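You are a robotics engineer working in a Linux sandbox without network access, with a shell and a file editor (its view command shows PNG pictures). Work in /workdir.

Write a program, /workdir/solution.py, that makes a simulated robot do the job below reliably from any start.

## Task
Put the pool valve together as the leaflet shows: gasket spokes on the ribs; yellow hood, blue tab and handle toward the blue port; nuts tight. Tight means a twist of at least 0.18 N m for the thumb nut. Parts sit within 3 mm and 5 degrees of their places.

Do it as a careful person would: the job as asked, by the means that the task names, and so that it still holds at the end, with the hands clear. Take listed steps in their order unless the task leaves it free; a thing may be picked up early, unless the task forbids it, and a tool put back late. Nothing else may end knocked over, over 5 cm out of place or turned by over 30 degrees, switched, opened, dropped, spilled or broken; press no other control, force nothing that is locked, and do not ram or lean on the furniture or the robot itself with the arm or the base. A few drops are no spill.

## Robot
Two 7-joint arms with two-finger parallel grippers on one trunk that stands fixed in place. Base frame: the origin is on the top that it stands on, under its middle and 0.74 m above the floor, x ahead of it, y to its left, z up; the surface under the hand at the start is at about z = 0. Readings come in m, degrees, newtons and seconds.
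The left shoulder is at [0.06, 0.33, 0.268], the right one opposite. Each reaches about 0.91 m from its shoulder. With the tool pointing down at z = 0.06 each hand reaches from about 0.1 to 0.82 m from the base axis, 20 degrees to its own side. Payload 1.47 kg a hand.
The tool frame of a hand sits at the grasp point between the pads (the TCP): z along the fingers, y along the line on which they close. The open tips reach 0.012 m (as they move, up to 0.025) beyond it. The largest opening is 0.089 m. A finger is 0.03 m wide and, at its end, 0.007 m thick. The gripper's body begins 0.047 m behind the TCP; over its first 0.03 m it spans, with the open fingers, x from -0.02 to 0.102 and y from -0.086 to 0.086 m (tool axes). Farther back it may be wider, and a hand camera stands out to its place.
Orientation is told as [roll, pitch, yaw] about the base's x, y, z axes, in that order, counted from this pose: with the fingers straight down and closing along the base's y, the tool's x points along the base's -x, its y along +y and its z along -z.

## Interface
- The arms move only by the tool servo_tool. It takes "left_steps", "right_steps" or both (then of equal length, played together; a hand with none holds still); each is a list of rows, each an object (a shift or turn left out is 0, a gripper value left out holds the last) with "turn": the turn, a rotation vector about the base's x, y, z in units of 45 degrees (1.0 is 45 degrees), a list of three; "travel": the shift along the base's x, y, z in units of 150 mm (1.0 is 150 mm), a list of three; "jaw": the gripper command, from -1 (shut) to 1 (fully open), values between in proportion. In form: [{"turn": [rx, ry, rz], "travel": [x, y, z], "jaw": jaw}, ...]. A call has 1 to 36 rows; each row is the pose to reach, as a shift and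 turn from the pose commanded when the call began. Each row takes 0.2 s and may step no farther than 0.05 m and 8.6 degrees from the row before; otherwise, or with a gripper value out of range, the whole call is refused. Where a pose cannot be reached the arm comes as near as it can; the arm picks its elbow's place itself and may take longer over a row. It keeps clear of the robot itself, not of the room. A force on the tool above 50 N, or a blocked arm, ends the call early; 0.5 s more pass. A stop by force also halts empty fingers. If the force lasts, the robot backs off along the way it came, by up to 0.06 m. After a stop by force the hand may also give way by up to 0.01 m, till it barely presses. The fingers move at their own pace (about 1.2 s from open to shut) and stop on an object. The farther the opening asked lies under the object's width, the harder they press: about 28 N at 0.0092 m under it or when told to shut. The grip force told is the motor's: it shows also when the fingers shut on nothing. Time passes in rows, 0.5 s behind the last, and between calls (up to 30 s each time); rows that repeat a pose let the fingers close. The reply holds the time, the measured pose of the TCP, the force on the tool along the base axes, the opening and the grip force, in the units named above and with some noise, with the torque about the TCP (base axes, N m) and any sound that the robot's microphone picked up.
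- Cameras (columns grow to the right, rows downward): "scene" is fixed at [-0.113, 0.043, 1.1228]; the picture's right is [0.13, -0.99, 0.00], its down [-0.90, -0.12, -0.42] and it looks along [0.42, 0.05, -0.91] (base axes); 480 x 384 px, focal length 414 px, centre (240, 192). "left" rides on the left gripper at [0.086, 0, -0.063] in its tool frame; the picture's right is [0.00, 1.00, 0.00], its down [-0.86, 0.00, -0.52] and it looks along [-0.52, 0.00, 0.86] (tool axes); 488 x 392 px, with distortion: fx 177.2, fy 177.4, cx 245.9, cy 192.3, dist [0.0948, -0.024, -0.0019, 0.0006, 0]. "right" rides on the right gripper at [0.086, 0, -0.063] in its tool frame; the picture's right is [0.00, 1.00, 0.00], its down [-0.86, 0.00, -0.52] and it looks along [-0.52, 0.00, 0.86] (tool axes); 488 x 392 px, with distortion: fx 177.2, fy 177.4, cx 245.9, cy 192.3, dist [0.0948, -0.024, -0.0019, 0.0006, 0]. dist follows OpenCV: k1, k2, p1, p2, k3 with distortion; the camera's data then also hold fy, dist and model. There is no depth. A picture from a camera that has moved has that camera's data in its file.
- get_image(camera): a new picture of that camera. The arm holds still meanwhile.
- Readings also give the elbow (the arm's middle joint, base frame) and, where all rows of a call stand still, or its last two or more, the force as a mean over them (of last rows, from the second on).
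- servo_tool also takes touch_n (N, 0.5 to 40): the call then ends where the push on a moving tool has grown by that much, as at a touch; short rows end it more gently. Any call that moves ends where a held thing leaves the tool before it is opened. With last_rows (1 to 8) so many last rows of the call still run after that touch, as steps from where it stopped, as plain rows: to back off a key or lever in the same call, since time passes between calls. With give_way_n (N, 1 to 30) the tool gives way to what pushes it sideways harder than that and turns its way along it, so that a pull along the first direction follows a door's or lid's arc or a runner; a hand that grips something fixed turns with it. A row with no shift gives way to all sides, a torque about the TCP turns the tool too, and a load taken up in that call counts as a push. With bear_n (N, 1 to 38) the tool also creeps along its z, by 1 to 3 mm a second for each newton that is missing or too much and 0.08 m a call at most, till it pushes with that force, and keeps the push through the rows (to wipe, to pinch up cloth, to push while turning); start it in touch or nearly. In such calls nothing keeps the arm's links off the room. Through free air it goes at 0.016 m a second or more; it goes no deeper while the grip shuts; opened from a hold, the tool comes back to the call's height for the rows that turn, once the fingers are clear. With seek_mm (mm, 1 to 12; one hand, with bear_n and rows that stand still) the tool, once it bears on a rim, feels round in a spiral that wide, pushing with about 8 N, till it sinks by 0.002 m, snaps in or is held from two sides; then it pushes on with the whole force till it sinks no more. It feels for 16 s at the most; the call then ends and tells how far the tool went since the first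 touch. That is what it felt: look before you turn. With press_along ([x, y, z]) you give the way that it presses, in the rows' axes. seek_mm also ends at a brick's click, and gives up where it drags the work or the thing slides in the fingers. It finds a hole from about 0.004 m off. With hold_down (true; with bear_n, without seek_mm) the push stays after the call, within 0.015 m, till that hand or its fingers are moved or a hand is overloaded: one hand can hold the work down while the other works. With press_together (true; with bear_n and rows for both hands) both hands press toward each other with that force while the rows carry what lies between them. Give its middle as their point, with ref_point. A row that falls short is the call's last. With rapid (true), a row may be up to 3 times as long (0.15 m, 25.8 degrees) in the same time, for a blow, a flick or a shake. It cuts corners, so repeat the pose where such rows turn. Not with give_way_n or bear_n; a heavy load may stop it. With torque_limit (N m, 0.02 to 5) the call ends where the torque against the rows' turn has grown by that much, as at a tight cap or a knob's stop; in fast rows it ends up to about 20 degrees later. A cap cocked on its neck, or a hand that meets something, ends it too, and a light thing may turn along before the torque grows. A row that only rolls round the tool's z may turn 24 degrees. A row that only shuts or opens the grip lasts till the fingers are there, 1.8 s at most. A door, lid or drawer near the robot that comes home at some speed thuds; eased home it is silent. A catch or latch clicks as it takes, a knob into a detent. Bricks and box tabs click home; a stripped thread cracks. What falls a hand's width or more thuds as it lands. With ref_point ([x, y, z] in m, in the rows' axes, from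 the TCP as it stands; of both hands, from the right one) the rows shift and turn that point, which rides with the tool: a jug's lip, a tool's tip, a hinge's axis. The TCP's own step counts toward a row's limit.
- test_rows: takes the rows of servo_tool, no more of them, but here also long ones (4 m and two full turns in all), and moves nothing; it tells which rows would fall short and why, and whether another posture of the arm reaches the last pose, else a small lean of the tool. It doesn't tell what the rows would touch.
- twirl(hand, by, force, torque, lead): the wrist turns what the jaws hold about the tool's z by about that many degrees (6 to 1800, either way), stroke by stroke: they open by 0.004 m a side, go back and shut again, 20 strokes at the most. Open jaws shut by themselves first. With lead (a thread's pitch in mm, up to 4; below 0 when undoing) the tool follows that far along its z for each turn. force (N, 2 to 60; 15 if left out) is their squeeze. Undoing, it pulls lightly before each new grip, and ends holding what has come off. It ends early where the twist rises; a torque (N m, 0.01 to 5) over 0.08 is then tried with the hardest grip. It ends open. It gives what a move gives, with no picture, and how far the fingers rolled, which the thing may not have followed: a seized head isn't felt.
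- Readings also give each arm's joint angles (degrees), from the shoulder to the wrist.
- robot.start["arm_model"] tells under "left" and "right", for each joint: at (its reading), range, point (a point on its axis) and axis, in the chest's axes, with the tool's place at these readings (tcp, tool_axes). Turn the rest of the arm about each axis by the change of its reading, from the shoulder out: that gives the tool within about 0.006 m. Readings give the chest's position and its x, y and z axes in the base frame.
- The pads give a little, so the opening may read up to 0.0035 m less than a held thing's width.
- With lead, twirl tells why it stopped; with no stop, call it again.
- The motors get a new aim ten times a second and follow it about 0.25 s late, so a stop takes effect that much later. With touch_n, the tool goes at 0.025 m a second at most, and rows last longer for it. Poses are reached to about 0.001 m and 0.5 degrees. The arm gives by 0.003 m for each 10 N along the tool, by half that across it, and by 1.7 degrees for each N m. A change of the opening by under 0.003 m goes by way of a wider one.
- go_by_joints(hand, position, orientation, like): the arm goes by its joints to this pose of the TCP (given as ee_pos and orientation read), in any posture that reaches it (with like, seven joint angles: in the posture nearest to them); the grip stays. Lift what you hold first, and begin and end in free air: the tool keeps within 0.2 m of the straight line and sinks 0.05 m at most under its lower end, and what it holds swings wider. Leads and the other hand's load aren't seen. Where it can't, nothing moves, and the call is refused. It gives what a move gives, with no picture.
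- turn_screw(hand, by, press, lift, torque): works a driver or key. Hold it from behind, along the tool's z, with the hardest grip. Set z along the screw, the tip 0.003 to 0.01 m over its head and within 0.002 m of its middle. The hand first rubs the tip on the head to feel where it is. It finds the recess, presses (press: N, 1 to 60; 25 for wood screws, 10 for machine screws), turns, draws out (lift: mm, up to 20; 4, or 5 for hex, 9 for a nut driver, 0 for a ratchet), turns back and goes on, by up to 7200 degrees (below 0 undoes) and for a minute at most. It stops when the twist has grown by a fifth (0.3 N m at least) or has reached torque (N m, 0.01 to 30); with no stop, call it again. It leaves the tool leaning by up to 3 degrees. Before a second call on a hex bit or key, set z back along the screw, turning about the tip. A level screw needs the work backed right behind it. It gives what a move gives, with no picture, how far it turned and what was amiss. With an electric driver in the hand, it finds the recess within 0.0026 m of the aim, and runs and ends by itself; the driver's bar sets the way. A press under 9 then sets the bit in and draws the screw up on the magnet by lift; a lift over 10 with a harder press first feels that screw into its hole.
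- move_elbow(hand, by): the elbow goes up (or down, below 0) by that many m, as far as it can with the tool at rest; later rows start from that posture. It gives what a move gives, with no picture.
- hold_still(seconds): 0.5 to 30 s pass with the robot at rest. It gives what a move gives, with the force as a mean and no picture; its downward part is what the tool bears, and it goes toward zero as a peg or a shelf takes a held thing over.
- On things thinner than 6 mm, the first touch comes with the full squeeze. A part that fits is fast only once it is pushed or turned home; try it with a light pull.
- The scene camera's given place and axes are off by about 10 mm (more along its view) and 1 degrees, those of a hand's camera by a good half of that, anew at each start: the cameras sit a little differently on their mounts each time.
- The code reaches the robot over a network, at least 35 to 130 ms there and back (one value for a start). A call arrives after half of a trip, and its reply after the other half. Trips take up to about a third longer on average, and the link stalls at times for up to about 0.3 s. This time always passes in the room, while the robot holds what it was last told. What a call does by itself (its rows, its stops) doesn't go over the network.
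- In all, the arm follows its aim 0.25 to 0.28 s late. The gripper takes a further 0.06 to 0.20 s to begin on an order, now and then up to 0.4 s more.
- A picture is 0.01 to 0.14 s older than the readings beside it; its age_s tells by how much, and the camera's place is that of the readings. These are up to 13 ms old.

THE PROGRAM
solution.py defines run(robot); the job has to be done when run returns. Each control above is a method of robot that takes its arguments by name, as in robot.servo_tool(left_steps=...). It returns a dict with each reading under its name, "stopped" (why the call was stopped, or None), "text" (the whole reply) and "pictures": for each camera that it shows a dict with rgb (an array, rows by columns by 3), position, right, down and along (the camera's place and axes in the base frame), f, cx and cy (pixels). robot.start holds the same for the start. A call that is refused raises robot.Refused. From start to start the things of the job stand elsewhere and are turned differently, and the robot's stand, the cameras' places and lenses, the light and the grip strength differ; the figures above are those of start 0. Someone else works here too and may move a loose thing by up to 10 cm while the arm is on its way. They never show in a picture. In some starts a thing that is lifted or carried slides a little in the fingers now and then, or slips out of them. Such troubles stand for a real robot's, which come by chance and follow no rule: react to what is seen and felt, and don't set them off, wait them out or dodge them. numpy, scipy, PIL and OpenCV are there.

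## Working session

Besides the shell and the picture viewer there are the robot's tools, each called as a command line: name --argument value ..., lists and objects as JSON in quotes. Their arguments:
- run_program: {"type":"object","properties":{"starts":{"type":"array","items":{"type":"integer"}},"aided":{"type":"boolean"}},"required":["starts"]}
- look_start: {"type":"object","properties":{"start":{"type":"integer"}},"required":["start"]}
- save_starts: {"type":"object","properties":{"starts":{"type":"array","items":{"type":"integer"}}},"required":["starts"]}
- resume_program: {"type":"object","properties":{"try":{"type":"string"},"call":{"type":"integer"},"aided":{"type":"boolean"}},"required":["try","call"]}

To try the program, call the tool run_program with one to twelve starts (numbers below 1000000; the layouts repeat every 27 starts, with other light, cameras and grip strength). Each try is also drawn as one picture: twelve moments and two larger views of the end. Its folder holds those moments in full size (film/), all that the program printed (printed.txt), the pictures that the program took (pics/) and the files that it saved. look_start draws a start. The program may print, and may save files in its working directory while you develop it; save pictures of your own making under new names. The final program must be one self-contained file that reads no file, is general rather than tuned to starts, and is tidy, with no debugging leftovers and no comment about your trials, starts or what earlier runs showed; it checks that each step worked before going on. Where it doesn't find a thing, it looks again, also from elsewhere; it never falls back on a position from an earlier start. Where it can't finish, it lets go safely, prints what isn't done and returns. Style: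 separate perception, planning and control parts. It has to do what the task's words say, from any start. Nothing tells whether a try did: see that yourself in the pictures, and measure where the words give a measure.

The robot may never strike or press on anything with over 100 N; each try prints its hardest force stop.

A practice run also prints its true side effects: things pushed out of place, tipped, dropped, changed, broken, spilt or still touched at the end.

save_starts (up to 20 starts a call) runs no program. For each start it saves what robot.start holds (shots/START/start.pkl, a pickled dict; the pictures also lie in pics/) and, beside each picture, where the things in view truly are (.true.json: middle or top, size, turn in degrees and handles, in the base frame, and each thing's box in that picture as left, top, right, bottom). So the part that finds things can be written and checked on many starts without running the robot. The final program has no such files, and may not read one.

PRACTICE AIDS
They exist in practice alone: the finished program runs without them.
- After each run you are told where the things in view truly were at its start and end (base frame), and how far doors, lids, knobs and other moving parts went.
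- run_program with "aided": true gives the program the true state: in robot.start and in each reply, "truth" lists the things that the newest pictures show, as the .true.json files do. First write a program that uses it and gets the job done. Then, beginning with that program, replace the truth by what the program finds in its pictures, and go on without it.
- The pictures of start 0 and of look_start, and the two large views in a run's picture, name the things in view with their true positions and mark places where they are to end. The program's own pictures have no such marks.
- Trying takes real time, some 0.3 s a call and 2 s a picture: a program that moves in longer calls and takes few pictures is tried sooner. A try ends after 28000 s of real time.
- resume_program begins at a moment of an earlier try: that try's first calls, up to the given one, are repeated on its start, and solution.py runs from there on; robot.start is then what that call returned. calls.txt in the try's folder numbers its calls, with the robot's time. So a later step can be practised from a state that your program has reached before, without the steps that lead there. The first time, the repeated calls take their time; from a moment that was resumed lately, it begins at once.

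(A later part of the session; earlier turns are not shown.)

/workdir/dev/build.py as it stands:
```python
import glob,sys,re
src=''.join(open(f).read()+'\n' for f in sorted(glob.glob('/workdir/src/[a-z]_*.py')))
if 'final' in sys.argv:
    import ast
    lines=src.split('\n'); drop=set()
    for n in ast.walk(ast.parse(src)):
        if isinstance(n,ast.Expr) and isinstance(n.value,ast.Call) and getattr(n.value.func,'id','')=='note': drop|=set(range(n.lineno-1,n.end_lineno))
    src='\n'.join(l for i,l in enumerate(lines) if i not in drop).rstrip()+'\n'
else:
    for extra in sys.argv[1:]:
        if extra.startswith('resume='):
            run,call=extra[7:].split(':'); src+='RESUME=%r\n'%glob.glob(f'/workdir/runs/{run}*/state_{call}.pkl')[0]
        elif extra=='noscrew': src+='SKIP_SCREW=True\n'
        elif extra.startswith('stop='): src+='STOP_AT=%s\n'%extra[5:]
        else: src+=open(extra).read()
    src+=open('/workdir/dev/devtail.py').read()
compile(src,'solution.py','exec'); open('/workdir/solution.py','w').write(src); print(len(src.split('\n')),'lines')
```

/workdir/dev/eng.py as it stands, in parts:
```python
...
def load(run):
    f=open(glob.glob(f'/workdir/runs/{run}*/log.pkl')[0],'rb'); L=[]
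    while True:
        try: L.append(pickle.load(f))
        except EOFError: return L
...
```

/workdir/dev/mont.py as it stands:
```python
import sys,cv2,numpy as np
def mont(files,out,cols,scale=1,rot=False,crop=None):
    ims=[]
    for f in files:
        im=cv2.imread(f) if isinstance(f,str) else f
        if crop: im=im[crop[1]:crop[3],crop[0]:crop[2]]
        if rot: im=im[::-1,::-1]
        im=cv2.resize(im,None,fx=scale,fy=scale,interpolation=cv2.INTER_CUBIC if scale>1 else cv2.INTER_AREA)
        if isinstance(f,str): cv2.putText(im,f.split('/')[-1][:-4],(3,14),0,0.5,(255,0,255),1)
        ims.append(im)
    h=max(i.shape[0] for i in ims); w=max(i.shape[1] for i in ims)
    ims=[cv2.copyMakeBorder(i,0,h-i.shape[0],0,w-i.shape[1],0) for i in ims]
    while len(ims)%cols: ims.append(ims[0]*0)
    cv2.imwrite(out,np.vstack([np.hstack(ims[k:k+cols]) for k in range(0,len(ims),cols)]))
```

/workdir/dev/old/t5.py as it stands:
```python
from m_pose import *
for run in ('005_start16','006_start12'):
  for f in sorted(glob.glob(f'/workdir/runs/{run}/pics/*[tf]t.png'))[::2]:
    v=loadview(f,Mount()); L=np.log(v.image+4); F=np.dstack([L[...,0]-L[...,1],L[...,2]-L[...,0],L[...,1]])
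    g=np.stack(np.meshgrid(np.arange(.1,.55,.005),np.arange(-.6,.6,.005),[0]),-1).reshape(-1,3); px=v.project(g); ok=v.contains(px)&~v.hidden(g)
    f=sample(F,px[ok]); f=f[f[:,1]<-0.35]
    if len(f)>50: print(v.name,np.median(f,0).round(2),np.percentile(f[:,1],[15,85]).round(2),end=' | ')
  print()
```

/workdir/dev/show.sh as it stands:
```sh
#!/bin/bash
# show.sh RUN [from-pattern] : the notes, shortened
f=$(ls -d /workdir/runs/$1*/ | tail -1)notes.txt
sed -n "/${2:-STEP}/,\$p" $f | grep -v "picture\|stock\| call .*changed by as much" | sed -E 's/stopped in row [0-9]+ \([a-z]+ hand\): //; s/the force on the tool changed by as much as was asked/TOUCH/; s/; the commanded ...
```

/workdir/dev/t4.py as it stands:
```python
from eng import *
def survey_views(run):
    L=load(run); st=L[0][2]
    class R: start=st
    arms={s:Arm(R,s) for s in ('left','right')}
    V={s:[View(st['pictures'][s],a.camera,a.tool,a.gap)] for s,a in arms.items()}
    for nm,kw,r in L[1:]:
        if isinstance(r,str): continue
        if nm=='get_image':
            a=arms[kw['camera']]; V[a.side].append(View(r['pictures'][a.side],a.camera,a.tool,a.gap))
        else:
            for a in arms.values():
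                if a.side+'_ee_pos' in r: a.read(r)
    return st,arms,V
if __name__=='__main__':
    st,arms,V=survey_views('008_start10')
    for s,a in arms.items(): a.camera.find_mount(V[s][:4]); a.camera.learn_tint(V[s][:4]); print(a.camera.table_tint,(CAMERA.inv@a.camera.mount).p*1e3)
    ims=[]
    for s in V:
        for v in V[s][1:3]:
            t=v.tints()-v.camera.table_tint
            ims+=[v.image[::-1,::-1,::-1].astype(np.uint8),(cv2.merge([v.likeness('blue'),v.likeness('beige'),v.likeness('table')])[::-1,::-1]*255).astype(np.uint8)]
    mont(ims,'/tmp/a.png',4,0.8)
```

```bash
cd /workdir; cat dev/t5.py dev/t13.py; ls runs/014_start0 runs/012_start0
```

```text
from t4 import *
LOUD[0]='-v' in sys.argv
ims=[]
for n in (10,5,18,11):
    t0=time.process_time()
    st,arms,V=survey_views(f'008_start{n}')
    for s,a in arms.items(): a.camera.find_mount(V[s][:4]); a.camera.learn_tint(V[s][:4])
    sc=Scene([a.linkage.shoulder for a in arms.values()]); views=V['left'][:4]+V['right'][:4]; close=V['left'][4:8]+V['right'][-4:] if n!=10 else []
    sc.table=Table(views,sc.solids()); sc.take_stock(views,('leaflet','body'))
    print(n,'body',ps(sc.one('body').pose),sc.table.span)
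    if close: print(sc.calibrate(close),ps(sc.one('body').pose))
    views+=close; sc.refit(sc.one('leaflet'),views); sc.table=Table(views,sc.solids()); sc.take_stock(views)
    print(compare(sc,n),'cpu',time.process_time()-t0)
    m=table_map(views,'steel',WORK_AREA,0.01,[(t.kind.shape,t.pose) for t in sc.things if t.kind.name not in('pin','washer','spring')]+sc.fixtures,0.003)[0]
    ims.append((cv2.merge([m*255.,(sc.table.rest_distances==0)*255.,(sc.table.inside(table_grid(WORK_AREA,MAP_STEP))>0.03)*80.])).astype(np.uint8)[::-1,::-1])
mont(ims,'/tmp/a.png',2,1.6)
from eng import *
F,L=state('014',230)
def V(n):
    while L[n-178][0]!='get_image': n+=1
    return view_at(F,L,n,178)
def tr(v,c):
    T=v.truth; T=T['things'] if isinstance(T,dict) else T
    return min((t for t in T if t['name']=='thumb nut'),key=lambda t:np.linalg.norm(np.subtract(t['centre'],c)))
k=KINDS['nut']
def classes(views,c,floor=0):
    f=Finder(views,[(s,p) for s,p in F.scene.solids() if s is not NUT],F.scene.table); out=[]
    for lean in (0,180,90,50):
        G=[f.best_shift(k,resting(NUT,rotation(Z,y)@rotation(X,lean)).shifted(np.array([c[0]+0.002,c[1]-0.001,floor])),0.008) for y in range(0,360 if lean%180 else 1,20)]
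        G.sort(key=lambda g:-g[0]); R=[]
        for m,p in G[:4]:
            p2,s=fit(NUT,p,views,stiffness((5,5,0.7,1,1,12)),f.screens,(2.5,1.5,0.8))
            a=f.agreement(k,p2)[0]; R.append((a*s,a,s,p2))
        b=max(R,key=lambda r:r[0]); out.append('%3d: a%.2f s%.2f d%.0f y%4.0f'%(lean,b[1],b[2],1e3*np.linalg.norm(b[3](NUT.middle)-c),b[3].yaw))
    return ' | '.join(out)
for ns,c in [((233,),(0.291,-0.344,0.009)),((238,241),(0.291,-0.344,0.009)),((329,),(0.291,-0.344,0.009)),((329,332),(0.291,-0.344,0.009)),((428,),(0.409,-0.441,0.009)),((428,431),(0.409,-0.441,0.009)),
   ((444,447),(0.414,-0.417,0.012)),((450,),(0.414,-0.417,0.012)),((456,459),(0.414,-0.417,0.012)),((538,),(0.414,-0.417,0.012)),((538,541),(0.414,-0.417,0.012)),((552,),(0.414,-0.417,0.012)),((552,555),(0.414,-0.417,0.012)),((677,),(0.3,0.04,0.105)),((684,687),(0.3,0.04,0.105))]:
    vs=[V(n) for n in ns]; t=tr(vs[0],c); t0=time.time()
    print(ns,t['tilt'],classes(vs,np.array(t['centre']),0.093*(c[2]>0.05)),'%.1fs'%(time.time()-t0))
runs/012_start0:
calls.txt
film
film.png
log.pkl
notes.txt
pics
printed.txt
solution.py
state_149.pkl
state_178.pkl

runs/014_start0:
calls.txt
film
film.png
log.pkl
notes.txt
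pics
printed.txt
solution.py
state_178.pkl
state_230.pkl
state_374.pkl
state_425.pkl
```

```bash
cd /workdir/dev; export OPENBLAS_NUM_THREADS=1; (python3 t5.py > /tmp/t5.out 2>&1 &) ; cd /workdir; python3 dev/build.py resume=014_start0:425
```

```text
1996 lines
```

resume_program --try "014_start0" --call 425 --aided true

```text
start 0: the program ran to its end; ended at 2571 s after 168 calls; force stops 0; side effects: none; picture: runs/015_start0/film.png
truly, at the start (base frame, m): spoked gasket middle [0.263, 0.294, 0.016], turned -37.0 degrees; thrust washer middle [0.22, 0.024, 0.003], turned 65.0 degrees; valve spring middle [0.468, 0.414, 0.012], turned 89.0 degrees; valve cover middle [0.236, -0.152, 0.021], turned 110.0 degrees; valve handle middle [0.47, 0.216, 0.013], turned -53.0 degrees; handle pin middle [0.429, -0.166, 0.018], turned -118.0 degrees; thumb nut middle [0.409, -0.441, 0.009], turned -94.0 degrees; thumb nut middle [0.525, -0.242, 0.009], turned 28.0 degrees; thumb nut middle [0.442, -0.358, 0.009], turned 146.0 degrees; thumb nut middle [0.291, -0.344, 0.009], turned -170.0 degrees; leaflet middle [0.676, 0.046, 0.133], turned -86.0 degrees; pin holder middle [0.429, -0.166, 0.009], turned -118.0 degrees; handle rest middle [0.48, -0.074, 0.017], turned -90.0 degrees
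truly, at the end (base frame, m): valve rotor middle [0.34, 0.1, 0.097], turned -90.0 degrees; valve cover middle [0.34, 0.091, 0.106], turned -90.0 degrees; valve handle middle [0.47, 0.216, 0.013], turned -53.0 degrees; handle pin middle [0.429, -0.166, 0.018], turned -118.0 degrees; thumb nut middle [0.287, 0.047, 0.101], turned -39.0 degrees; thumb nut middle [0.393, 0.047, 0.101], turned 37.0 degrees; thumb nut middle [0.287, 0.153, 0.101], turned -135.0 degrees; rotor rest middle [0.301, 0.486, 0.011], turned -89.0 degrees; gasket rest middle [0.303, 0.317, 0.006], turned -112.0 degrees; leaflet middle [0.676, 0.046, 0.133], turned -86.0 degrees; handle rest middle [0.48, -0.074, 0.017], turned -90.0 degrees; pin holder middle [0.429, -0.166, 0.009], turned -118.0 degrees
Setback: a nut did not become tight.
Setback: a nut did not become tight.
Setback: a nut did not become tight.
Setback: a nut did not become tight.
Setback: a nut did not become tight.
Setback: a nut did not become tight.
Setback: a nut did not become tight.
Setback: a nut did not become tight.
Setback: a nut did not become tight.
Setback: a nut did not become tight.
Stopped: too many setbacks. Not done: fit the nut, fit the handle, fit the pin.
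END clock 2571 real 1690
```

```bash
cd /workdir; cat /tmp/t5.out; W=260 dev/show.sh 015 | head -90; cat runs/015_start0/calls.txt | sed -n 420,470p | cut -c1-200
```

```text
10 body (290.9 -45.0 1.6 y-90.5 t0.8) (np.float64(-0.7119999999999999), np.float64(0.6120000000000013))
leaf 630/4 cove 12/5 roto 9/0 gask 2/0 hand 6/-3 nut 5/0 nut 6/180 nut 6/179 nut 7/179 spri 6/1 pin 195/10 MISSING ['washer'] cpu 19.715997443
5 body (243.1 199.9 3.5 y-90.3 t0.2) (np.float64(-0.45599999999999963), np.float64(0.8360000000000015))
0.5188441041611694 (240.0 200.0 -0.0 y-90.0 t0.0)
leaf 10/3 cove 18/2 roto 1/1 gask 1/1 hand 1/-0 nut 1/0 nut 1/1 nut 2/1 nut 1/1 spri 1/0 pin 1/-0 wash 1/1 MISSING [] cpu 14.525988064
18 body (341.5 101.5 4.1 y-90.1 t0.6) (np.float64(-0.5719999999999997), np.float64(0.7520000000000014))
0.45899256482235845 (340.1 100.0 0.0 y-90.0 t0.0)
leaf 4/1 cove 1/0 roto 1/-0 gask 2/-4 hand 1/1 nut 3/1 nut 1/1 nut 1/1 nut 2/0 wash 1/-2 pin 1/-2 spri 1/2 MISSING [] cpu 13.054829998000002
11 body (286.9 -248.4 3.2 y-90.2 t0.9) (np.float64(-0.84), np.float64(0.40400000000000114))
0.4293302753965004 (289.9 -250.0 -0.0 y-90.1 t0.0)
leaf 4/1 cove 1/0 roto 2/0 gask 3/-5 hand 2/-0 nut 2/0 nut 1/0 nut 1/0 nut 2/0 wash 1/1 spri 1/1 pin 1/-4 MISSING [] cpu 18.170625752999996
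 0.0 STEP 8 nut after call 425 
 0.0 choose nut (410.2 -438.5 1.3 y-0.0 t6.0) to_seat 0.5673 right (409.5 -441.4 30.6 y-29.8 t174.0) 
 812.6 travel right (407.3 -449.4 110.2 y50.0 t174.0) [0.0014 0.5549] [128. 10. -149. 147. 16. 42. -84.] [-21. -8. -1. 147. 9. 42. -78.] 
 813.8 track nut 0.8467 (409.5 -440.9 0.3 y-0.0 t0.6) 1 | err [0.5 0.1 -0.2] true y-94 t0
 817.0 travel right (410.3 -441.6 99.8 y-30.0 t179.4) [0.0007 0.1209] [115. 10. -132. 147. 11. 40. 4.] [-18. -7. -0. 148. 0. 39. 12.] 
 818.1 track nut 0.8385 (409.1 -441.2 -0.3 y6.1 t1.0) 2 | err [0.3 -0.2 -0.8] true y-94 t0
 824.8 settled [0.0003 0.0004 -0.0003] [0.1679 0.0604 -0.1981] 
 825.9 at grip [-0.0014 -0.1839 -0.2898] 
 827.3 clasp nut 0.024 0.0252 [-0.02 0.09 0.21] 
 832.2 travel right (287.1 47.1 166.9 y60.3 t179.8) [0.0013 0.177 ] [157. 10. -100. 129. 12. 53. -10.] [59. -1. -0. 129. -0. 52. -1.] 
 833.3 regard nut (287.0 47.4 135.1 y89.8 t0.7) 0.4955 [1.05 -0.12 3.39] [0.0389 -0.5546 0.0005] | err [0.1 0.5 -0.4] true y-8 t1
 833.3 loose nut (287.8 48.6 136.3 y89.8 t0.5) 0.5038 [2.41 -0.04 2.24] [-0.0471 0.5319 -0.0002] | err [0.7 1.5 0.8] true y-8 t1
 837.5 settled [-0.0006 0.0006 -0.0005] [0.1476 0.0607 -0.348 ] 
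 839.0 insert [0.1183 0.2426 -0.6293] [0.1238 -0.3852 0.1463] [-0.6 1.4 0.7] TOUCH 
 842.8 travel right (287.1 46.9 162.5 y60.0 t180.0) [0.0009 0.5195] [153. 11. -96. 129. 14. 53. -12.] [59. -1. -0. 129. 0. 52. -1.] 
 847.6 settled [-0.0005 -0.0005 0.0003] [0.1366 0.0366 0.0001] 
 854.5 stroke (287.1 47.0 122.0 y-128.9 t179.7) 0.024 [-0.3 0.3 0.4] [140. 52. -92. 128. 58. 70. 147.] 
 862.5 stroke (287.2 46.8 122.7 y-157.6 t179.7) 0.0237 [-2.7 0.5 -0.2] [140. 56. -94. 127. 61. 73. 174.] 
 871.4 stroke (287.4 46.9 122.2 y-158.7 t179.6) 0.0262 [-0.6 -0.9 2.9] [140. 57. -94. 127. 61. 73. 174.] 
 879.8 stroke (287.1 47.0 122.1 y-159.2 t179.7) 0.0238 [0.8 -1.2 -0.4] [140. 56. -94. 127. 60. 73. 175.] 
 887.8 stroke (287.4 46.9 122.6 y-159.1 t179.5) 0.0259 [-0.7 -1.3 3.2] [140. 56. -94. 127. 60. 72. 175.] 
 896.0 stroke (287.3 46.8 122.5 y-158.5 t179.5) 0.0238 [-0.9 -1.4 -0.3] [140. 55. -93. 127. 60. 72. 175.] 
 903.2 call 467 servo_tool the torque grew by the amount asked [] 
 915.5 call 468 twirl the twist at the wrist rose to the torque asked for [] 
 915.5 twirl (287.1 46.7 122.6 y-16.0 t179.6) 11 2 the twist at the wrist rose to the torque asked for 
 919.6 INSPECT nut 0.9193 (288.7 46.5 94.6 y90.0 t0.3) 2.697 0.312 | err [1.8 -0.5 2.1] true y-39 t0
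 925.1 travel right (393.2 47.0 162.5 y60.0 t180.0) [0.0008 0.3162] [49. 10. -0. 115. 0. 55. -11.] [49. 8. -0. 112. 0. 60. -11.] 
 930.1 settled [-0.0005 0.0004 0.0007] [0. 0. 0.2] 
 945.4 call 480 twirl the twist at the wrist rose to the torque asked for [] 
 945.4 twirl (393.0 46.9 122.8 y59.0 t180.0) 54 2 the twist at the wrist rose to the torque asked for 
 948.7 travel right (287.0 153.0 162.4 y60.0 t180.0) [0.0019 0.4123] [55. 16. 10. 108. -3. 57. 7.] [65. 13. -0. 105. 0. 62. 5.] 
 953.3 settled [-0. 0.0007 -0. ] [0. 0. 0.2] 
 967.6 call 487 twirl the twist at the wrist rose to the torque asked for [] 
 967.6 twirl (287.7 153.2 121.8 y22.6 t179.7) 36 2 the twist at the wrist rose to the torque asked for 
 971.5 travel right (393.1 153.1 162.4 y60.0 t180.0) [0.0004 0.1414] [49. 26. 8. 94. -4. 61. -2.] [55. 24. -0. 90. 0. 66. -5.] 
 976.1 settled [-0.0001 -0.0001 -0.0001] [-0.0264 -0.4464 0.0993] 
1002.8 call 494 twirl it turns too hard, or the strokes slip, at about 0.17 N m [] 
1002.8 twirl (393.3 153.3 122.0 y24.7 t179.5) 204 4 it turns too hard, or the strokes slip, at about 0.17 N m 
1030.9 call 495 twirl it turns too hard, or the strokes slip, at about 0.15 N m [] 
1030.9 twirl (392.6 153.1 122.2 y-40.1 t179.6) 231 4 it turns too hard, or the strokes slip, at about 0.15 N m 
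1094.7 twirl (392.2 150.9 121.5 y-130.5 t179.7) 810 8 
1151.5 call 497 twirl it turns too hard, or the strokes slip, at about 0.16 N m [] 
1151.5 twirl (393.3 153.3 121.3 y23.0 t179.3) 374 7 it turns too hard, or the strokes slip, at about 0.16 N m 
1151.5 SETBACK a nut did not become tight 
1156.2 travel right (393.1 153.1 162.4 y60.0 t180.0) [0.0013 0.4242] [47. 26. 10. 94. -5. 61. -2.] [55. 26. -0. 94. 0. 61. -5.] 
1159.2 settled [0. 0. -0.0001] [0.0368 -0.1365 0.1999] 
1186.3 call 503 twirl it turns too hard, or the strokes slip, at about 0.17 N m [] 
1186.3 twirl (393.0 152.8 122.4 y-1.3 t179.9) 229 4 it turns too hard, or the strokes slip, at about 0.17 N m 
1212.1 call 504 twirl it turns too hard, or the strokes slip, at about 0.13 N m [] 
1212.1 twirl (393.1 153.0 122.1 y22.9 t179.7) 144 4 it turns too hard, or the strokes slip, at about 0.13 N m 
1238.7 call 505 twirl it turns too hard, or the strokes slip, at about 0.16 N m [] 
1238.7 twirl (393.1 153.0 121.5 y21.0 t179.6) 163 4 it turns too hard, or the strokes slip, at about 0.16 N m 
1265.9 call 506 twirl it turns too hard, or the strokes slip, at about 0.14 N m [] 
1265.9 twirl (393.1 152.9 121.5 y18.9 t179.7) 163 4 it turns too hard, or the strokes slip, at about 0.14 N m 
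1265.9 SETBACK a nut did not become tight 
1270.6 travel right (393.1 153.1 162.4 y60.0 t180.0) [0.001 0.1414] [45. 26. 13. 93. -6. 61. -1.] [55. 26. -0. 94. 0. 61. -5.] 
1275.3 settled [-0.0002 0.0002 -0. ] [0.0128 0.2232 0.2998] 
1303.7 call 514 twirl it turns too hard, or the strokes slip, at about 0.15 N m [] 
1303.7 twirl (393.1 153.0 121.5 y-2.7 t179.8) 203 4 it turns too hard, or the strokes slip, at about 0.15 N m 
1331.3 call 515 twirl it turns too hard, or the strokes slip, at about 0.17 N m [] 
1331.3 twirl (393.2 152.9 120.8 y-0.4 t179.8) 144 4 it turns too hard, or the strokes slip, at about 0.17 N m 
1358.5 call 516 twirl it turns too hard, or the strokes slip, at about 0.14 N m [] 
1358.5 twirl (393.8 152.8 121.4 y-20.6 t179.6) 160 4 it turns too hard, or the strokes slip, at about 0.14 N m 
1383.7 call 517 twirl it turns too hard, or the strokes slip, at about 0.15 N m [] 
1383.7 twirl (393.4 153.3 121.2 y24.4 t179.6) 123 4 it turns too hard, or the strokes slip, at about 0.15 N m 
1383.7 SETBACK a nut did not become tight 
1388.4 travel right (393.1 153.1 162.4 y60.0 t180.0) [0.0005 0.3001] [47. 26. 10. 93. -6. 61. -1.] [55. 26. -0. 94. 0. 61. -5.] 
1393.0 settled [0.0007 -0.0006 0.0008] [-0.2731 -0.0734 0.1003] 
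1450.0 call 525 twirl it turns too hard, or the strokes slip, at about 0.14 N m [] 
1450.0 twirl (393.6 153.4 123.1 y24.0 t179.5) 563 8 it turns too hard, or the strokes slip, at about 0.14 N m 
1513.9 twirl (393.1 153.1 123.1 y24.3 t179.7) 900 7 
1540.5 call 527 twirl it turns too hard, or the strokes slip, at about 0.16 N m [] 
1540.5 twirl (392.5 152.6 123.0 y52.5 t179.5) 133 4 it turns too hard, or the strokes slip, at about 0.16 N m 
1567.2 call 528 twirl it turns too hard, or the strokes slip, at about 0.22 N m [] 
1567.2 twirl (392.9 153.2 122.7 y54.3 t179.3) 163 4 it turns too hard, or the strokes slip, at about 0.22 N m 
1567.2 SETBACK a nut did not become tight 
1571.4 travel right (393.1 153.1 162.4 y60.0 t180.0) [0.0005 0.2449] [38. 27. 21. 94. -11. 61. 2.] [55. 26. -0. 94. 0. 61. -5.] 
1576.2 settled [-0.0002 0.0001 -0.0001] [-0.0732 0.2732 -0.0003] 
1603.5 call 536 twirl it turns too hard, or the strokes slip, at about 0.17 N m [] 
1603.5 twirl (393.0 152.9 123.3 y28.9 t179.8) 199 4 it turns too hard, or the strokes slip, at about 0.17 N m 
1630.8 call 537 twirl it turns too hard, or the strokes slip, at about 0.17 N m [] 
1630.8 twirl (393.0 153.2 123.0 y3.6 t179.5) 173 4 it turns too hard, or the strokes slip, at about 0.17 N m 
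1657.7 call 538 twirl it turns too hard, or the strokes slip, at about 0.18 N m [] 
1657.7 twirl (393.6 153.2 122.3 y-1.7 t179.6) 159 4 it turns too hard, or the strokes slip, at about 0.18 N m 
1719.1 twirl (393.0 153.2 122.4 y-2.0 t179.0) 900 7 
1719.1 SETBACK a nut did not become tight 
1724.4 travel right (393.1 153.1 162.4 y60.0 t180.0) [0.0014 0.3162] [49. 26. 7. 93. -3. 61. -2.] [55. 26. -0. 94. 0. 61. -5.] 
1729.1 settled [-0.0004 -0.0004 -0.0005] [0.123 -0.1867 -0.1002] 
1756.3 call 547 twirl it turns too hard, or the strokes slip, at about 0.16 N m [] 
1756.3 twirl (393.9 153.0 121.1 y-3.2 t179.9) 203 4 it turns too hard, or the strokes slip, at about 0.16 N m 
420 802.3 s servo_tool
421 803.4 s hold_still
422 803.5 s get_image
423 806.6 s servo_tool
424 807.8 s hold_still
425 807.9 s get_image
426 812.6 s servo_tool
427 813.8 s hold_still
428 813.9 s get_image
429 817.0 s servo_tool
430 818.1 s hold_still
431 818.2 s get_image
432 820.6 s servo_tool
433 823.2 s servo_tool
434 824.0 s servo_tool
435 824.8 s servo_tool
436 825.9 s servo_tool
437 827.3 s servo_tool
438 829.0 s servo_tool
439 832.2 s servo_tool
440 833.3 s hold_still
441 833.5 s get_image
442 835.0 s servo_tool
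443 835.9 s servo_tool
444 836.7 s servo_tool
445 837.5 s servo_tool
446 839.0 s servo_tool
447 840.2 s servo_tool
448 841.5 s servo_tool
449 842.8 s servo_tool
450 845.0 s servo_tool
451 845.9 s servo_tool
452 846.8 s servo_tool
453 847.6 s servo_tool
454 850.4 s servo_tool
455 854.5 s servo_tool
456 858.5 s servo_tool
457 862.5 s servo_tool
458 866.7 s servo_tool
459 871.4 s servo_tool
460 875.6 s servo_tool
461 879.8 s servo_tool
462 883.8 s servo_tool
463 887.8 s servo_tool
464 892.0 s servo_tool
465 896.0 s servo_tool
466 900.1 s servo_tool
467 903.2 s servo_tool
468 915.5 s twirl
469 916.9 s servo_tool
470 918.5 s servo_tool
```

View /workdir/runs/015_start0/film.png

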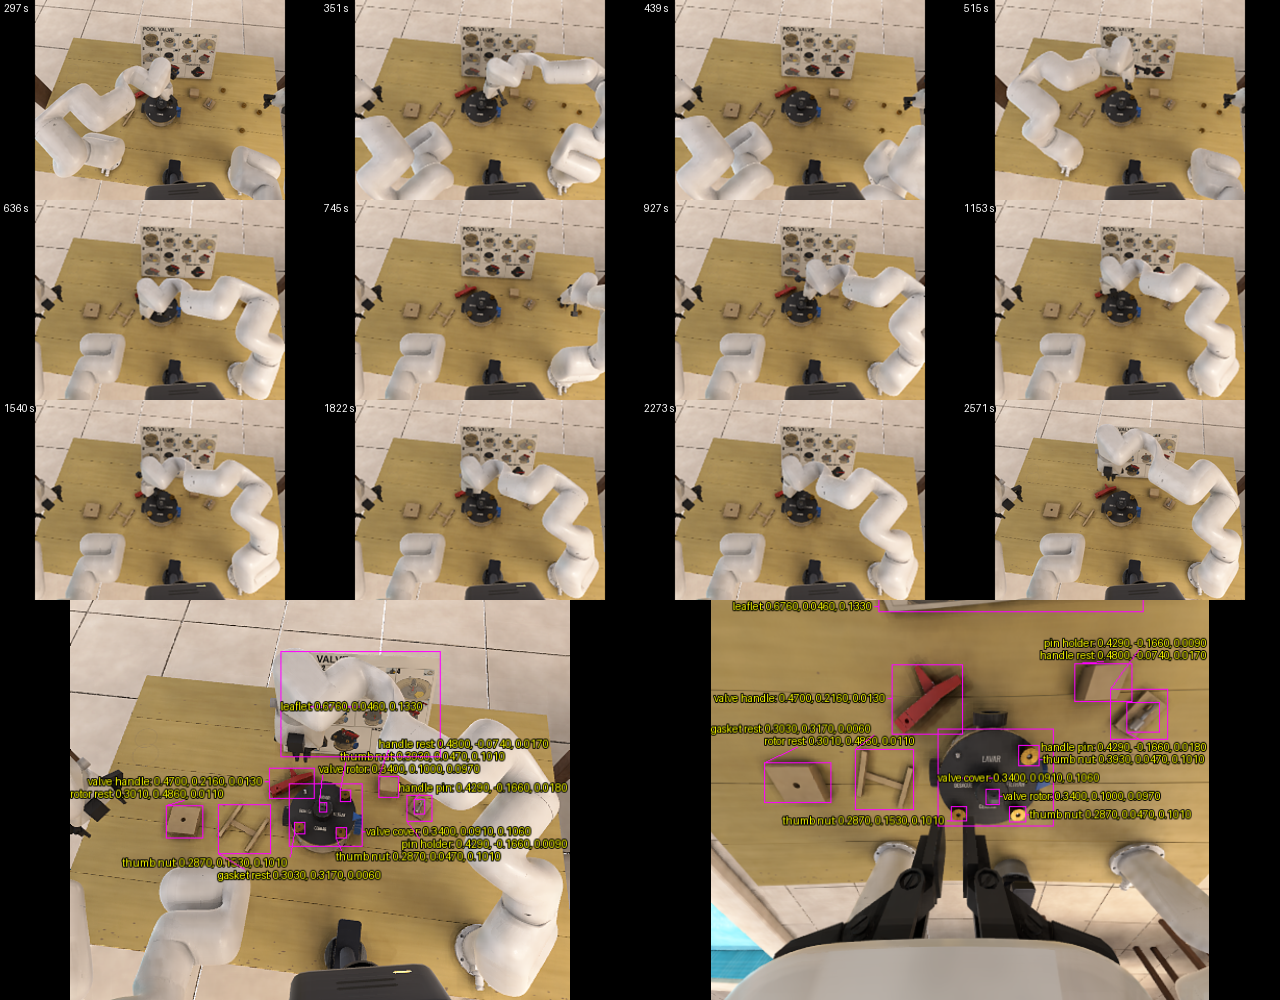

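```bash
cd /workdir/dev; cat > t15.py <<'E'
from eng import *
for run in ('014','015'):
    L=load(run)
    print('==',run)
    k=0
    for i,(n,kw,r) in enumerate(L):
        if n=='twirl' and isinstance(r,dict):
            k+=1
            if k<9: print(i,kw,{a:b for a,b in r.items() if a in('clock','fingers rolled','strokes','stopped','right_torque','right_finger_gap','right_ee_pos','right_contact_force')})
            if k in(1,4) and run=='015': print(r['text']); print(r.keys())
        if isinstance(r,dict) and any(w in r.get('text','') for w in ('crack','sound','click','thud')): print('SOUND',i,r['text'][-300:])
E
python3 t15.py; cat ../runs/015_start0/printed.txt | head -30; ./show.sh 014 | grep "stroke\|twirl\|STEP\|torque" | head -60
```

```text
== 014
45 {'hand': 'right', 'by': 900, 'force': 15, 'torque': 0.28, 'lead': 1.0} {'stopped': 'the twist at the wrist rose to the torque asked for', 'clock': 409.9, 'right_ee_pos': [0.3934, 0.0472, 0.1215], 'right_contact_force': [0.6, 0.7, 0.5], 'right_torque': [0.0, 0.0, 0.0], 'right_finger_gap': 0.0372, 'fingers rolled': 11.0, 'strokes': 2}
189 {'hand': 'right', 'by': 900, 'force': 15, 'torque': 0.28, 'lead': 1.0} {'stopped': 'the twist at the wrist rose to the torque asked for', 'clock': 689.9, 'right_ee_pos': [0.287, 0.153, 0.1223], 'right_contact_force': [-0.4, 0.7, 0.0], 'right_torque': [0.01, 0.01, 0.01], 'right_finger_gap': 0.0371, 'fingers rolled': 1.0, 'strokes': 2}
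240 {'hand': 'right', 'by': 900, 'force': 15, 'torque': 0.28, 'lead': 1.0} {'stopped': 'the twist at the wrist rose to the torque asked for', 'clock': 809.2, 'right_ee_pos': [0.3933, 0.153, 0.1212], 'right_contact_force': [0.6, 0.0, 0.8], 'right_torque': [0.0, 0.03, 0.01], 'right_finger_gap': 0.0369, 'fingers rolled': 11.0, 'strokes': 2}
== 015
43 {'hand': 'right', 'by': 900, 'force': 15, 'torque': 0.28, 'lead': 1.0} {'stopped': 'the twist at the wrist rose to the torque asked for', 'clock': 915.5, 'right_ee_pos': [0.2871, 0.0467, 0.1226], 'right_contact_force': [0.0, -0.9, 0.4], 'right_torque': [-0.03, -0.03, 0.01], 'right_finger_gap': 0.0372, 'fingers rolled': 11.0, 'strokes': 2}
clock: 915.5
left_ee_pos: [0.1863, 0.547, 0.3012]
left_orientation: [0.1, 5.0, -120.0]
left_contact_force: [1.0, 1.2, 0.8]
left_mean force: [-0.08, -0.04, 0.02]
left_torque: [-0.01, -0.01, 0.03]
left_finger_gap: 0.0885
left_gripper_force: 0.1
left_joint angles: [-5.8, -64.2, -30.7, 143.6, -30.5, 92.1, 36.2]
left_elbow: [-0.1868, 0.3298, 0.4374]
right_ee_pos: [0.2871, 0.0467, 0.1226]
right_orientation: [0.0, -0.4, 164.0]
right_contact_force: [0.0, -0.9, 0.4]
right_mean force: [0.19, 0.11, -0.02]
right_torque: [-0.03, -0.03, 0.01]
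right_finger_gap: 0.0372
right_gripper_force: 0.1
right_joint angles: [139.3, 23.8, -83.4, 130.5, 31.4, 51.2, 51.5]
right_elbow: [-0.0004, -0.2096, 0.5334]
chest position: [0.0001, -0.0, 0.268]
chest axes: [[1.0, 0.0, 0.0], [0.0, 1.0, 0.0], [0.0, 0.0, 1.0]]
fingers rolled: 11.0
strokes: 2
stopped: the twist at the wrist rose to the torque asked for
dict_keys(['stopped', 'text', 'clock', 'left_ee_pos', 'left_orientation', 'left_contact_force', 'left_mean force', 'left_torque', 'left_finger_gap', 'left_gripper_force', 'left_joint angles', 'left_elbow', 'right_ee_pos', 'right_orientation', 'right_contact_force', 'right_mean force', 'right_torque', 'right_finger_gap', 'right_gripper_force', 'right_joint angles', 'right_elbow', 'chest position', 'chest axes', 'fingers rolled', 'strokes', 'truth', 'pictures'])
55 {'hand': 'right', 'by': 900, 'force': 15, 'torque': 0.28, 'lead': 1.0} {'stopped': 'the twist at the wrist rose to the torque asked for', 'clock': 945.4, 'right_ee_pos': [0.393, 0.0469, 0.1228], 'right_contact_force': [0.5, 0.2, -0.3], 'right_torque': [-0.01, 0.01, 0.03], 'right_finger_gap': 0.0383, 'fingers rolled': 54.0, 'strokes': 2}
62 {'hand': 'right', 'by': 900, 'force': 15, 'torque': 0.28, 'lead': 1.0} {'stopped': 'the twist at the wrist rose to the torque asked for', 'clock': 967.6, 'right_ee_pos': [0.2877, 0.1532, 0.1218], 'right_contact_force': [-0.3, 0.2, 0.4], 'right_torque': [-0.02, 0.01, 0.0], 'right_finger_gap': 0.0387, 'fingers rolled': 36.0, 'strokes': 2}
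69 {'hand': 'right', 'by': 900, 'force': 15, 'torque': 0.28, 'lead': 1.0} {'stopped': 'it turns too hard, or the strokes slip, at about 0.17 N m', 'clock': 1002.8, 'right_ee_pos': [0.3933, 0.1533, 0.122], 'right_contact_force': [-0.4, -0.4, -0.2], 'right_torque': [-0.01, 0.01, -0.01], 'right_finger_gap': 0.0126, 'fingers rolled': 204.0, 'strokes': 4}
clock: 1002.8
left_ee_pos: [0.1863, 0.547, 0.3012]
left_orientation: [0.1, 5.0, -120.0]
left_contact_force: [0.1, 0.0, 0.0]
left_mean force: [0.01, 0.13, -0.03]
left_torque: [-0.02, 0.01, 0.01]
left_finger_gap: 0.0885
left_gripper_force: 0.1
left_joint angles: [-5.8, -64.2, -30.7, 143.6, -30.5, 92.0, 36.2]
left_elbow: [-0.1817, 0.331, 0.4378]
right_ee_pos: [0.3933, 0.1533, 0.122]
right_orientation: [0.4, 0.3, -155.3]
right_contact_force: [-0.4, -0.4, -0.2]
right_mean force: [0.06, 0.0, 0.14]
right_torque: [-0.01, 0.01, -0.01]
right_finger_gap: 0.0126
right_gripper_force: 0.2
right_joint angles: [51.1, 28.5, 5.4, 96.5, -3.8, 55.1, 33.2]
right_elbow: [0.174, -0.1814, 0.5005]
chest position: [0.0001, -0.0, 0.268]
chest axes: [[1.0, 0.0, 0.0], [0.0, 1.0, 0.0], [0.0, 0.0, 1.0]]
fingers rolled: 204.0
strokes: 4
stopped: it turns too hard, or the strokes slip, at about 0.17 N m
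dict_keys(['stopped', 'text', 'clock', 'left_ee_pos', 'left_orientation', 'left_contact_force', 'left_mean force', 'left_torque', 'left_finger_gap', 'left_gripper_force', 'left_joint angles', 'left_elbow', 'right_ee_pos', 'right_orientation', 'right_contact_force', 'right_mean force', 'right_torque', 'right_finger_gap', 'right_gripper_force', 'right_joint angles', 'right_elbow', 'chest position', 'chest axes', 'fingers rolled', 'strokes', 'truth', 'pictures'])
70 {'hand': 'right', 'by': 900, 'force': 15, 'torque': 0.28, 'lead': 1.0} {'stopped': 'it turns too hard, or the strokes slip, at about 0.15 N m', 'clock': 1030.9, 'right_ee_pos': [0.3926, 0.1531, 0.1222], 'right_contact_force': [-0.3, -0.4, -0.3], 'right_torque': [0.03, 0.01, -0.01], 'right_finger_gap': 0.0126, 'fingers rolled': 231.0, 'strokes': 4}
71 {'hand': 'right', 'by': 900, 'force': 15, 'torque': 0.28, 'lead': 1.0} {'stopped': None, 'clock': 1094.7, 'right_ee_pos': [0.3922, 0.1509, 0.1215], 'right_contact_force': [-0.8, -0.1, 0.1], 'right_torque': [0.0, 0.0, 0.05], 'right_finger_gap': 0.0126, 'fingers rolled': 810.0, 'strokes': 8}
72 {'hand': 'right', 'by': 900, 'force': 15, 'torque': 0.28, 'lead': 1.0} {'stopped': 'it turns too hard, or the strokes slip, at about 0.16 N m', 'clock': 1151.5, 'right_ee_pos': [0.3933, 0.1533, 0.1213], 'right_contact_force': [0.5, 0.0, -1.2], 'right_torque': [0.04, -0.04, -0.01], 'right_finger_gap': 0.0126, 'fingers rolled': 374.0, 'strokes': 7}
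78 {'hand': 'right', 'by': 900, 'force': 15, 'torque': 0.28, 'lead': 1.0} {'stopped': 'it turns too hard, or the strokes slip, at about 0.17 N m', 'clock': 1186.3, 'right_ee_pos': [0.393, 0.1528, 0.1224], 'right_contact_force': [-0.2, -0.3, -0.8], 'right_torque': [0.02, 0.02, 0.01], 'right_finger_gap': 0.0124, 'fingers rolled': 229.0, 'strokes': 4}
Setback: a nut did not become tight.
Setback: a nut did not become tight.
Setback: a nut did not become tight.
Setback: a nut did not become tight.
Setback: a nut did not become tight.
Setback: a nut did not become tight.
Setback: a nut did not become tight.
Setback: a nut did not become tight.
Setback: a nut did not become tight.
Setback: a nut did not become tight.
Stopped: too many setbacks. Not done: fit the nut, fit the handle, fit the pin.
END clock 2571 real 1690
 0.0 STEP 5 nut after call 178 
 346.1 stroke (393.2 46.9 121.2 y-112.2 t179.7) 0.0238 [2.3 0.6 0.2] [28. 15. 22. 118. -7. 48. 166.] 
 354.5 stroke (393.0 46.4 123.0 y-122.1 t179.8) 0.024 [-0.3 -0.7 2.2] [29. 14. 21. 118. -6. 48. 175.] 
 362.8 stroke (393.2 47.3 121.1 y-121.8 t179.8) 0.0261 [2.7 -1.2 -0.4] [28. 15. 22. 118. -7. 48. 175.] 
 371.3 stroke (393.2 46.9 122.3 y-121.5 t179.7) 0.0241 [2.3 -1.8 0.2] [29. 15. 20. 118. -6. 49. 175.] 
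 381.3 stroke (393.2 46.8 121.1 y-121.3 t179.7) 0.0258 [0.6 -0.2 0.7] [30. 15. 19. 118. -6. 48. 174.] 
 390.5 stroke (392.9 46.8 122.0 y-122.7 t179.7) 0.024 [2.6 0.4 0.3] [30. 14. 19. 118. -6. 48. 176.] 
 397.7 call 222 servo_tool the torque grew by the amount asked [] 
 409.9 call 223 twirl the twist at the wrist rose to the torque asked for [] 
 409.9 twirl (393.4 47.2 121.5 y12.0 t179.6) 11 2 the twist at the wrist rose to the torque asked for 
 418.6 STEP 6 nut after call 230 
 627.7 stroke (287.1 153.2 121.4 y-103.2 t179.8) 0.0238 [0.1 -0.5 0.4] [65. 19. 0. 111. 0. 50. 168.] 
 636.5 stroke (287.0 152.7 122.4 y-110.4 t179.8) 0.0255 [-0.2 -0.8 1.9] [66. 19. -1. 111. 1. 50. 175.] 
 645.0 stroke (286.9 152.8 120.6 y-110.5 t179.9) 0.0242 [0.7 0.5 -0.6] [66. 19. -1. 111. 1. 50. 175.] 
 653.6 stroke (287.2 152.8 123.2 y-110.9 t179.9) 0.026 [-0.9 -3.1 3.1] [66. 19. -1. 111. 1. 50. 175.] 
 662.5 stroke (287.2 153.1 120.8 y-110.6 t179.8) 0.024 [-0.3 2.6 1.1] [65. 19. -0. 111. 0. 50. 175.] 
 670.7 stroke (287.0 153.0 122.2 y-110.4 t179.8) 0.0259 [-0.4 0.2 -0.6] [65. 19. -1. 111. 0. 50. 175.] 
 677.7 call 366 servo_tool the torque grew by the amount asked [] 
 689.9 call 367 twirl the twist at the wrist rose to the torque asked for [] 
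 689.9 twirl (287.0 153.0 122.3 y75.8 t180.0) 1 2 the twist at the wrist rose to the torque asked for 
 698.3 STEP 7 nut after call 374 
 748.1 stroke (392.9 152.8 121.6 y-110.9 t179.8) 0.0241 [3. -1.5 -0.4] [62. 28. -8. 97. 4. 55. 163.] 
 756.3 stroke (392.7 152.4 121.6 y-122.4 t179.6) 0.0239 [-1.8 -3.6 0.9] [63. 29. -9. 96. 6. 56. 174.] 
 765.2 stroke (393.4 153.2 121.4 y-123.2 t179.6) 0.0261 [0.3 2.6 0.4] [64. 29. -10. 97. 6. 55. 175.] 
 773.2 stroke (393.0 153.0 122.2 y-123.6 t179.7) 0.0241 [-0.2 0.4 3. ] [64. 28. -11. 97. 6. 55. 175.] 
 781.4 stroke (393.2 153.0 121.0 y-123.7 t179.6) 0.026 [0.9 3.2 -0.8] [64. 29. -11. 97. 7. 55. 175.] 
 789.8 stroke (393.2 153.1 122.4 y-123.8 t179.7) 0.0242 [-0.4 0.2 0. ] [64. 29. -11. 97. 6. 55. 175.] 
 796.9 call 417 servo_tool the torque grew by the amount asked [] 
 809.2 call 418 twirl the twist at the wrist rose to the torque asked for [] 
 809.2 twirl (393.3 153.0 121.2 y16.8 t179.7) 11 2 the twist at the wrist rose to the torque asked for 
 817.6 STEP 8 nut after call 425 
```

```bash
cd /workdir/dev; cat > t15.py <<'E'
from eng import *
L=load('015')
for i,(n,kw,r) in enumerate(L[:60]):
    if n in('get_image','start'):
        T=r.get('truth'); T=T['things'] if isinstance(T,dict) else T or []
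        print(i,r['clock'],[(np.round(t['centre'],3).tolist(),t['tilt']) for t in T if t['name']=='thumb nut'])
E
python3 t15.py; ls ../runs/015_start0/film ../runs/015_start0/pics | head -50; diff <(cut -d' ' -f1,2 ../runs/014_start0/calls.txt | sed -n '170,425p' | awk 'NR%12==0') <(cut -d' ' -f1,2 ../runs/015_start0/calls.txt | sed -n '170,425p'| awk 'NR%12==0') -y | head -30
```

```text
0 807.9 [([0.409, -0.441, 0.009], 0), ([0.393, 0.047, 0.101], 0), ([0.447, -0.367, 0.009], 0), ([0.287, 0.153, 0.101], 0)]
../runs/015_start0/film:
00_297s.png
01_351s.png
02_439s.png
03_515s.png
04_636s.png
05_745s.png
06_927s.png
07_1153s.png
08_1540s.png
09_1822s.png
10_2273s.png
11_2571s.png

../runs/015_start0/pics:
481_right.json
481_right.png
484_right.json
484_right.png
487_right.json
487_right.png
498_right.json
498_right.png
530_right.json
530_right.png
181 304.3							181 304.3
193 320.0							193 320.0
205 335.8						      |	205 335.7
217 376.3						      |	217 376.0
229 418.6						      |	229 418.2
241 435.7						      |	241 435.4
253 462.7						      |	253 462.1
265 478.4						      |	265 477.8
277 503.2						      |	277 502.5
289 522.0						      |	289 521.3
301 540.5						      |	301 539.7
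313 561.2						      |	313 560.4
325 582.4						      |	325 582.5
337 598.8						      |	337 599.1
349 615.6						      |	349 615.9
361 658.2						      |	361 658.6
373 698.3						      |	373 698.2
385 718.1						      |	385 718.0
397 734.0						      |	397 731.0
409 765.2						      |	409 761.8
421 813.3						      |	421 803.4Traceback (most recent call last):
  File "/workdir/dev/t15.py", line 6, in <module>
    print(i,r['clock'],[(np.round(t['centre'],3).tolist(),t['tilt']) for t in T if t['name']=='thumb nut'])
            ~^^^^^^^^^
KeyError: 'clock'
```

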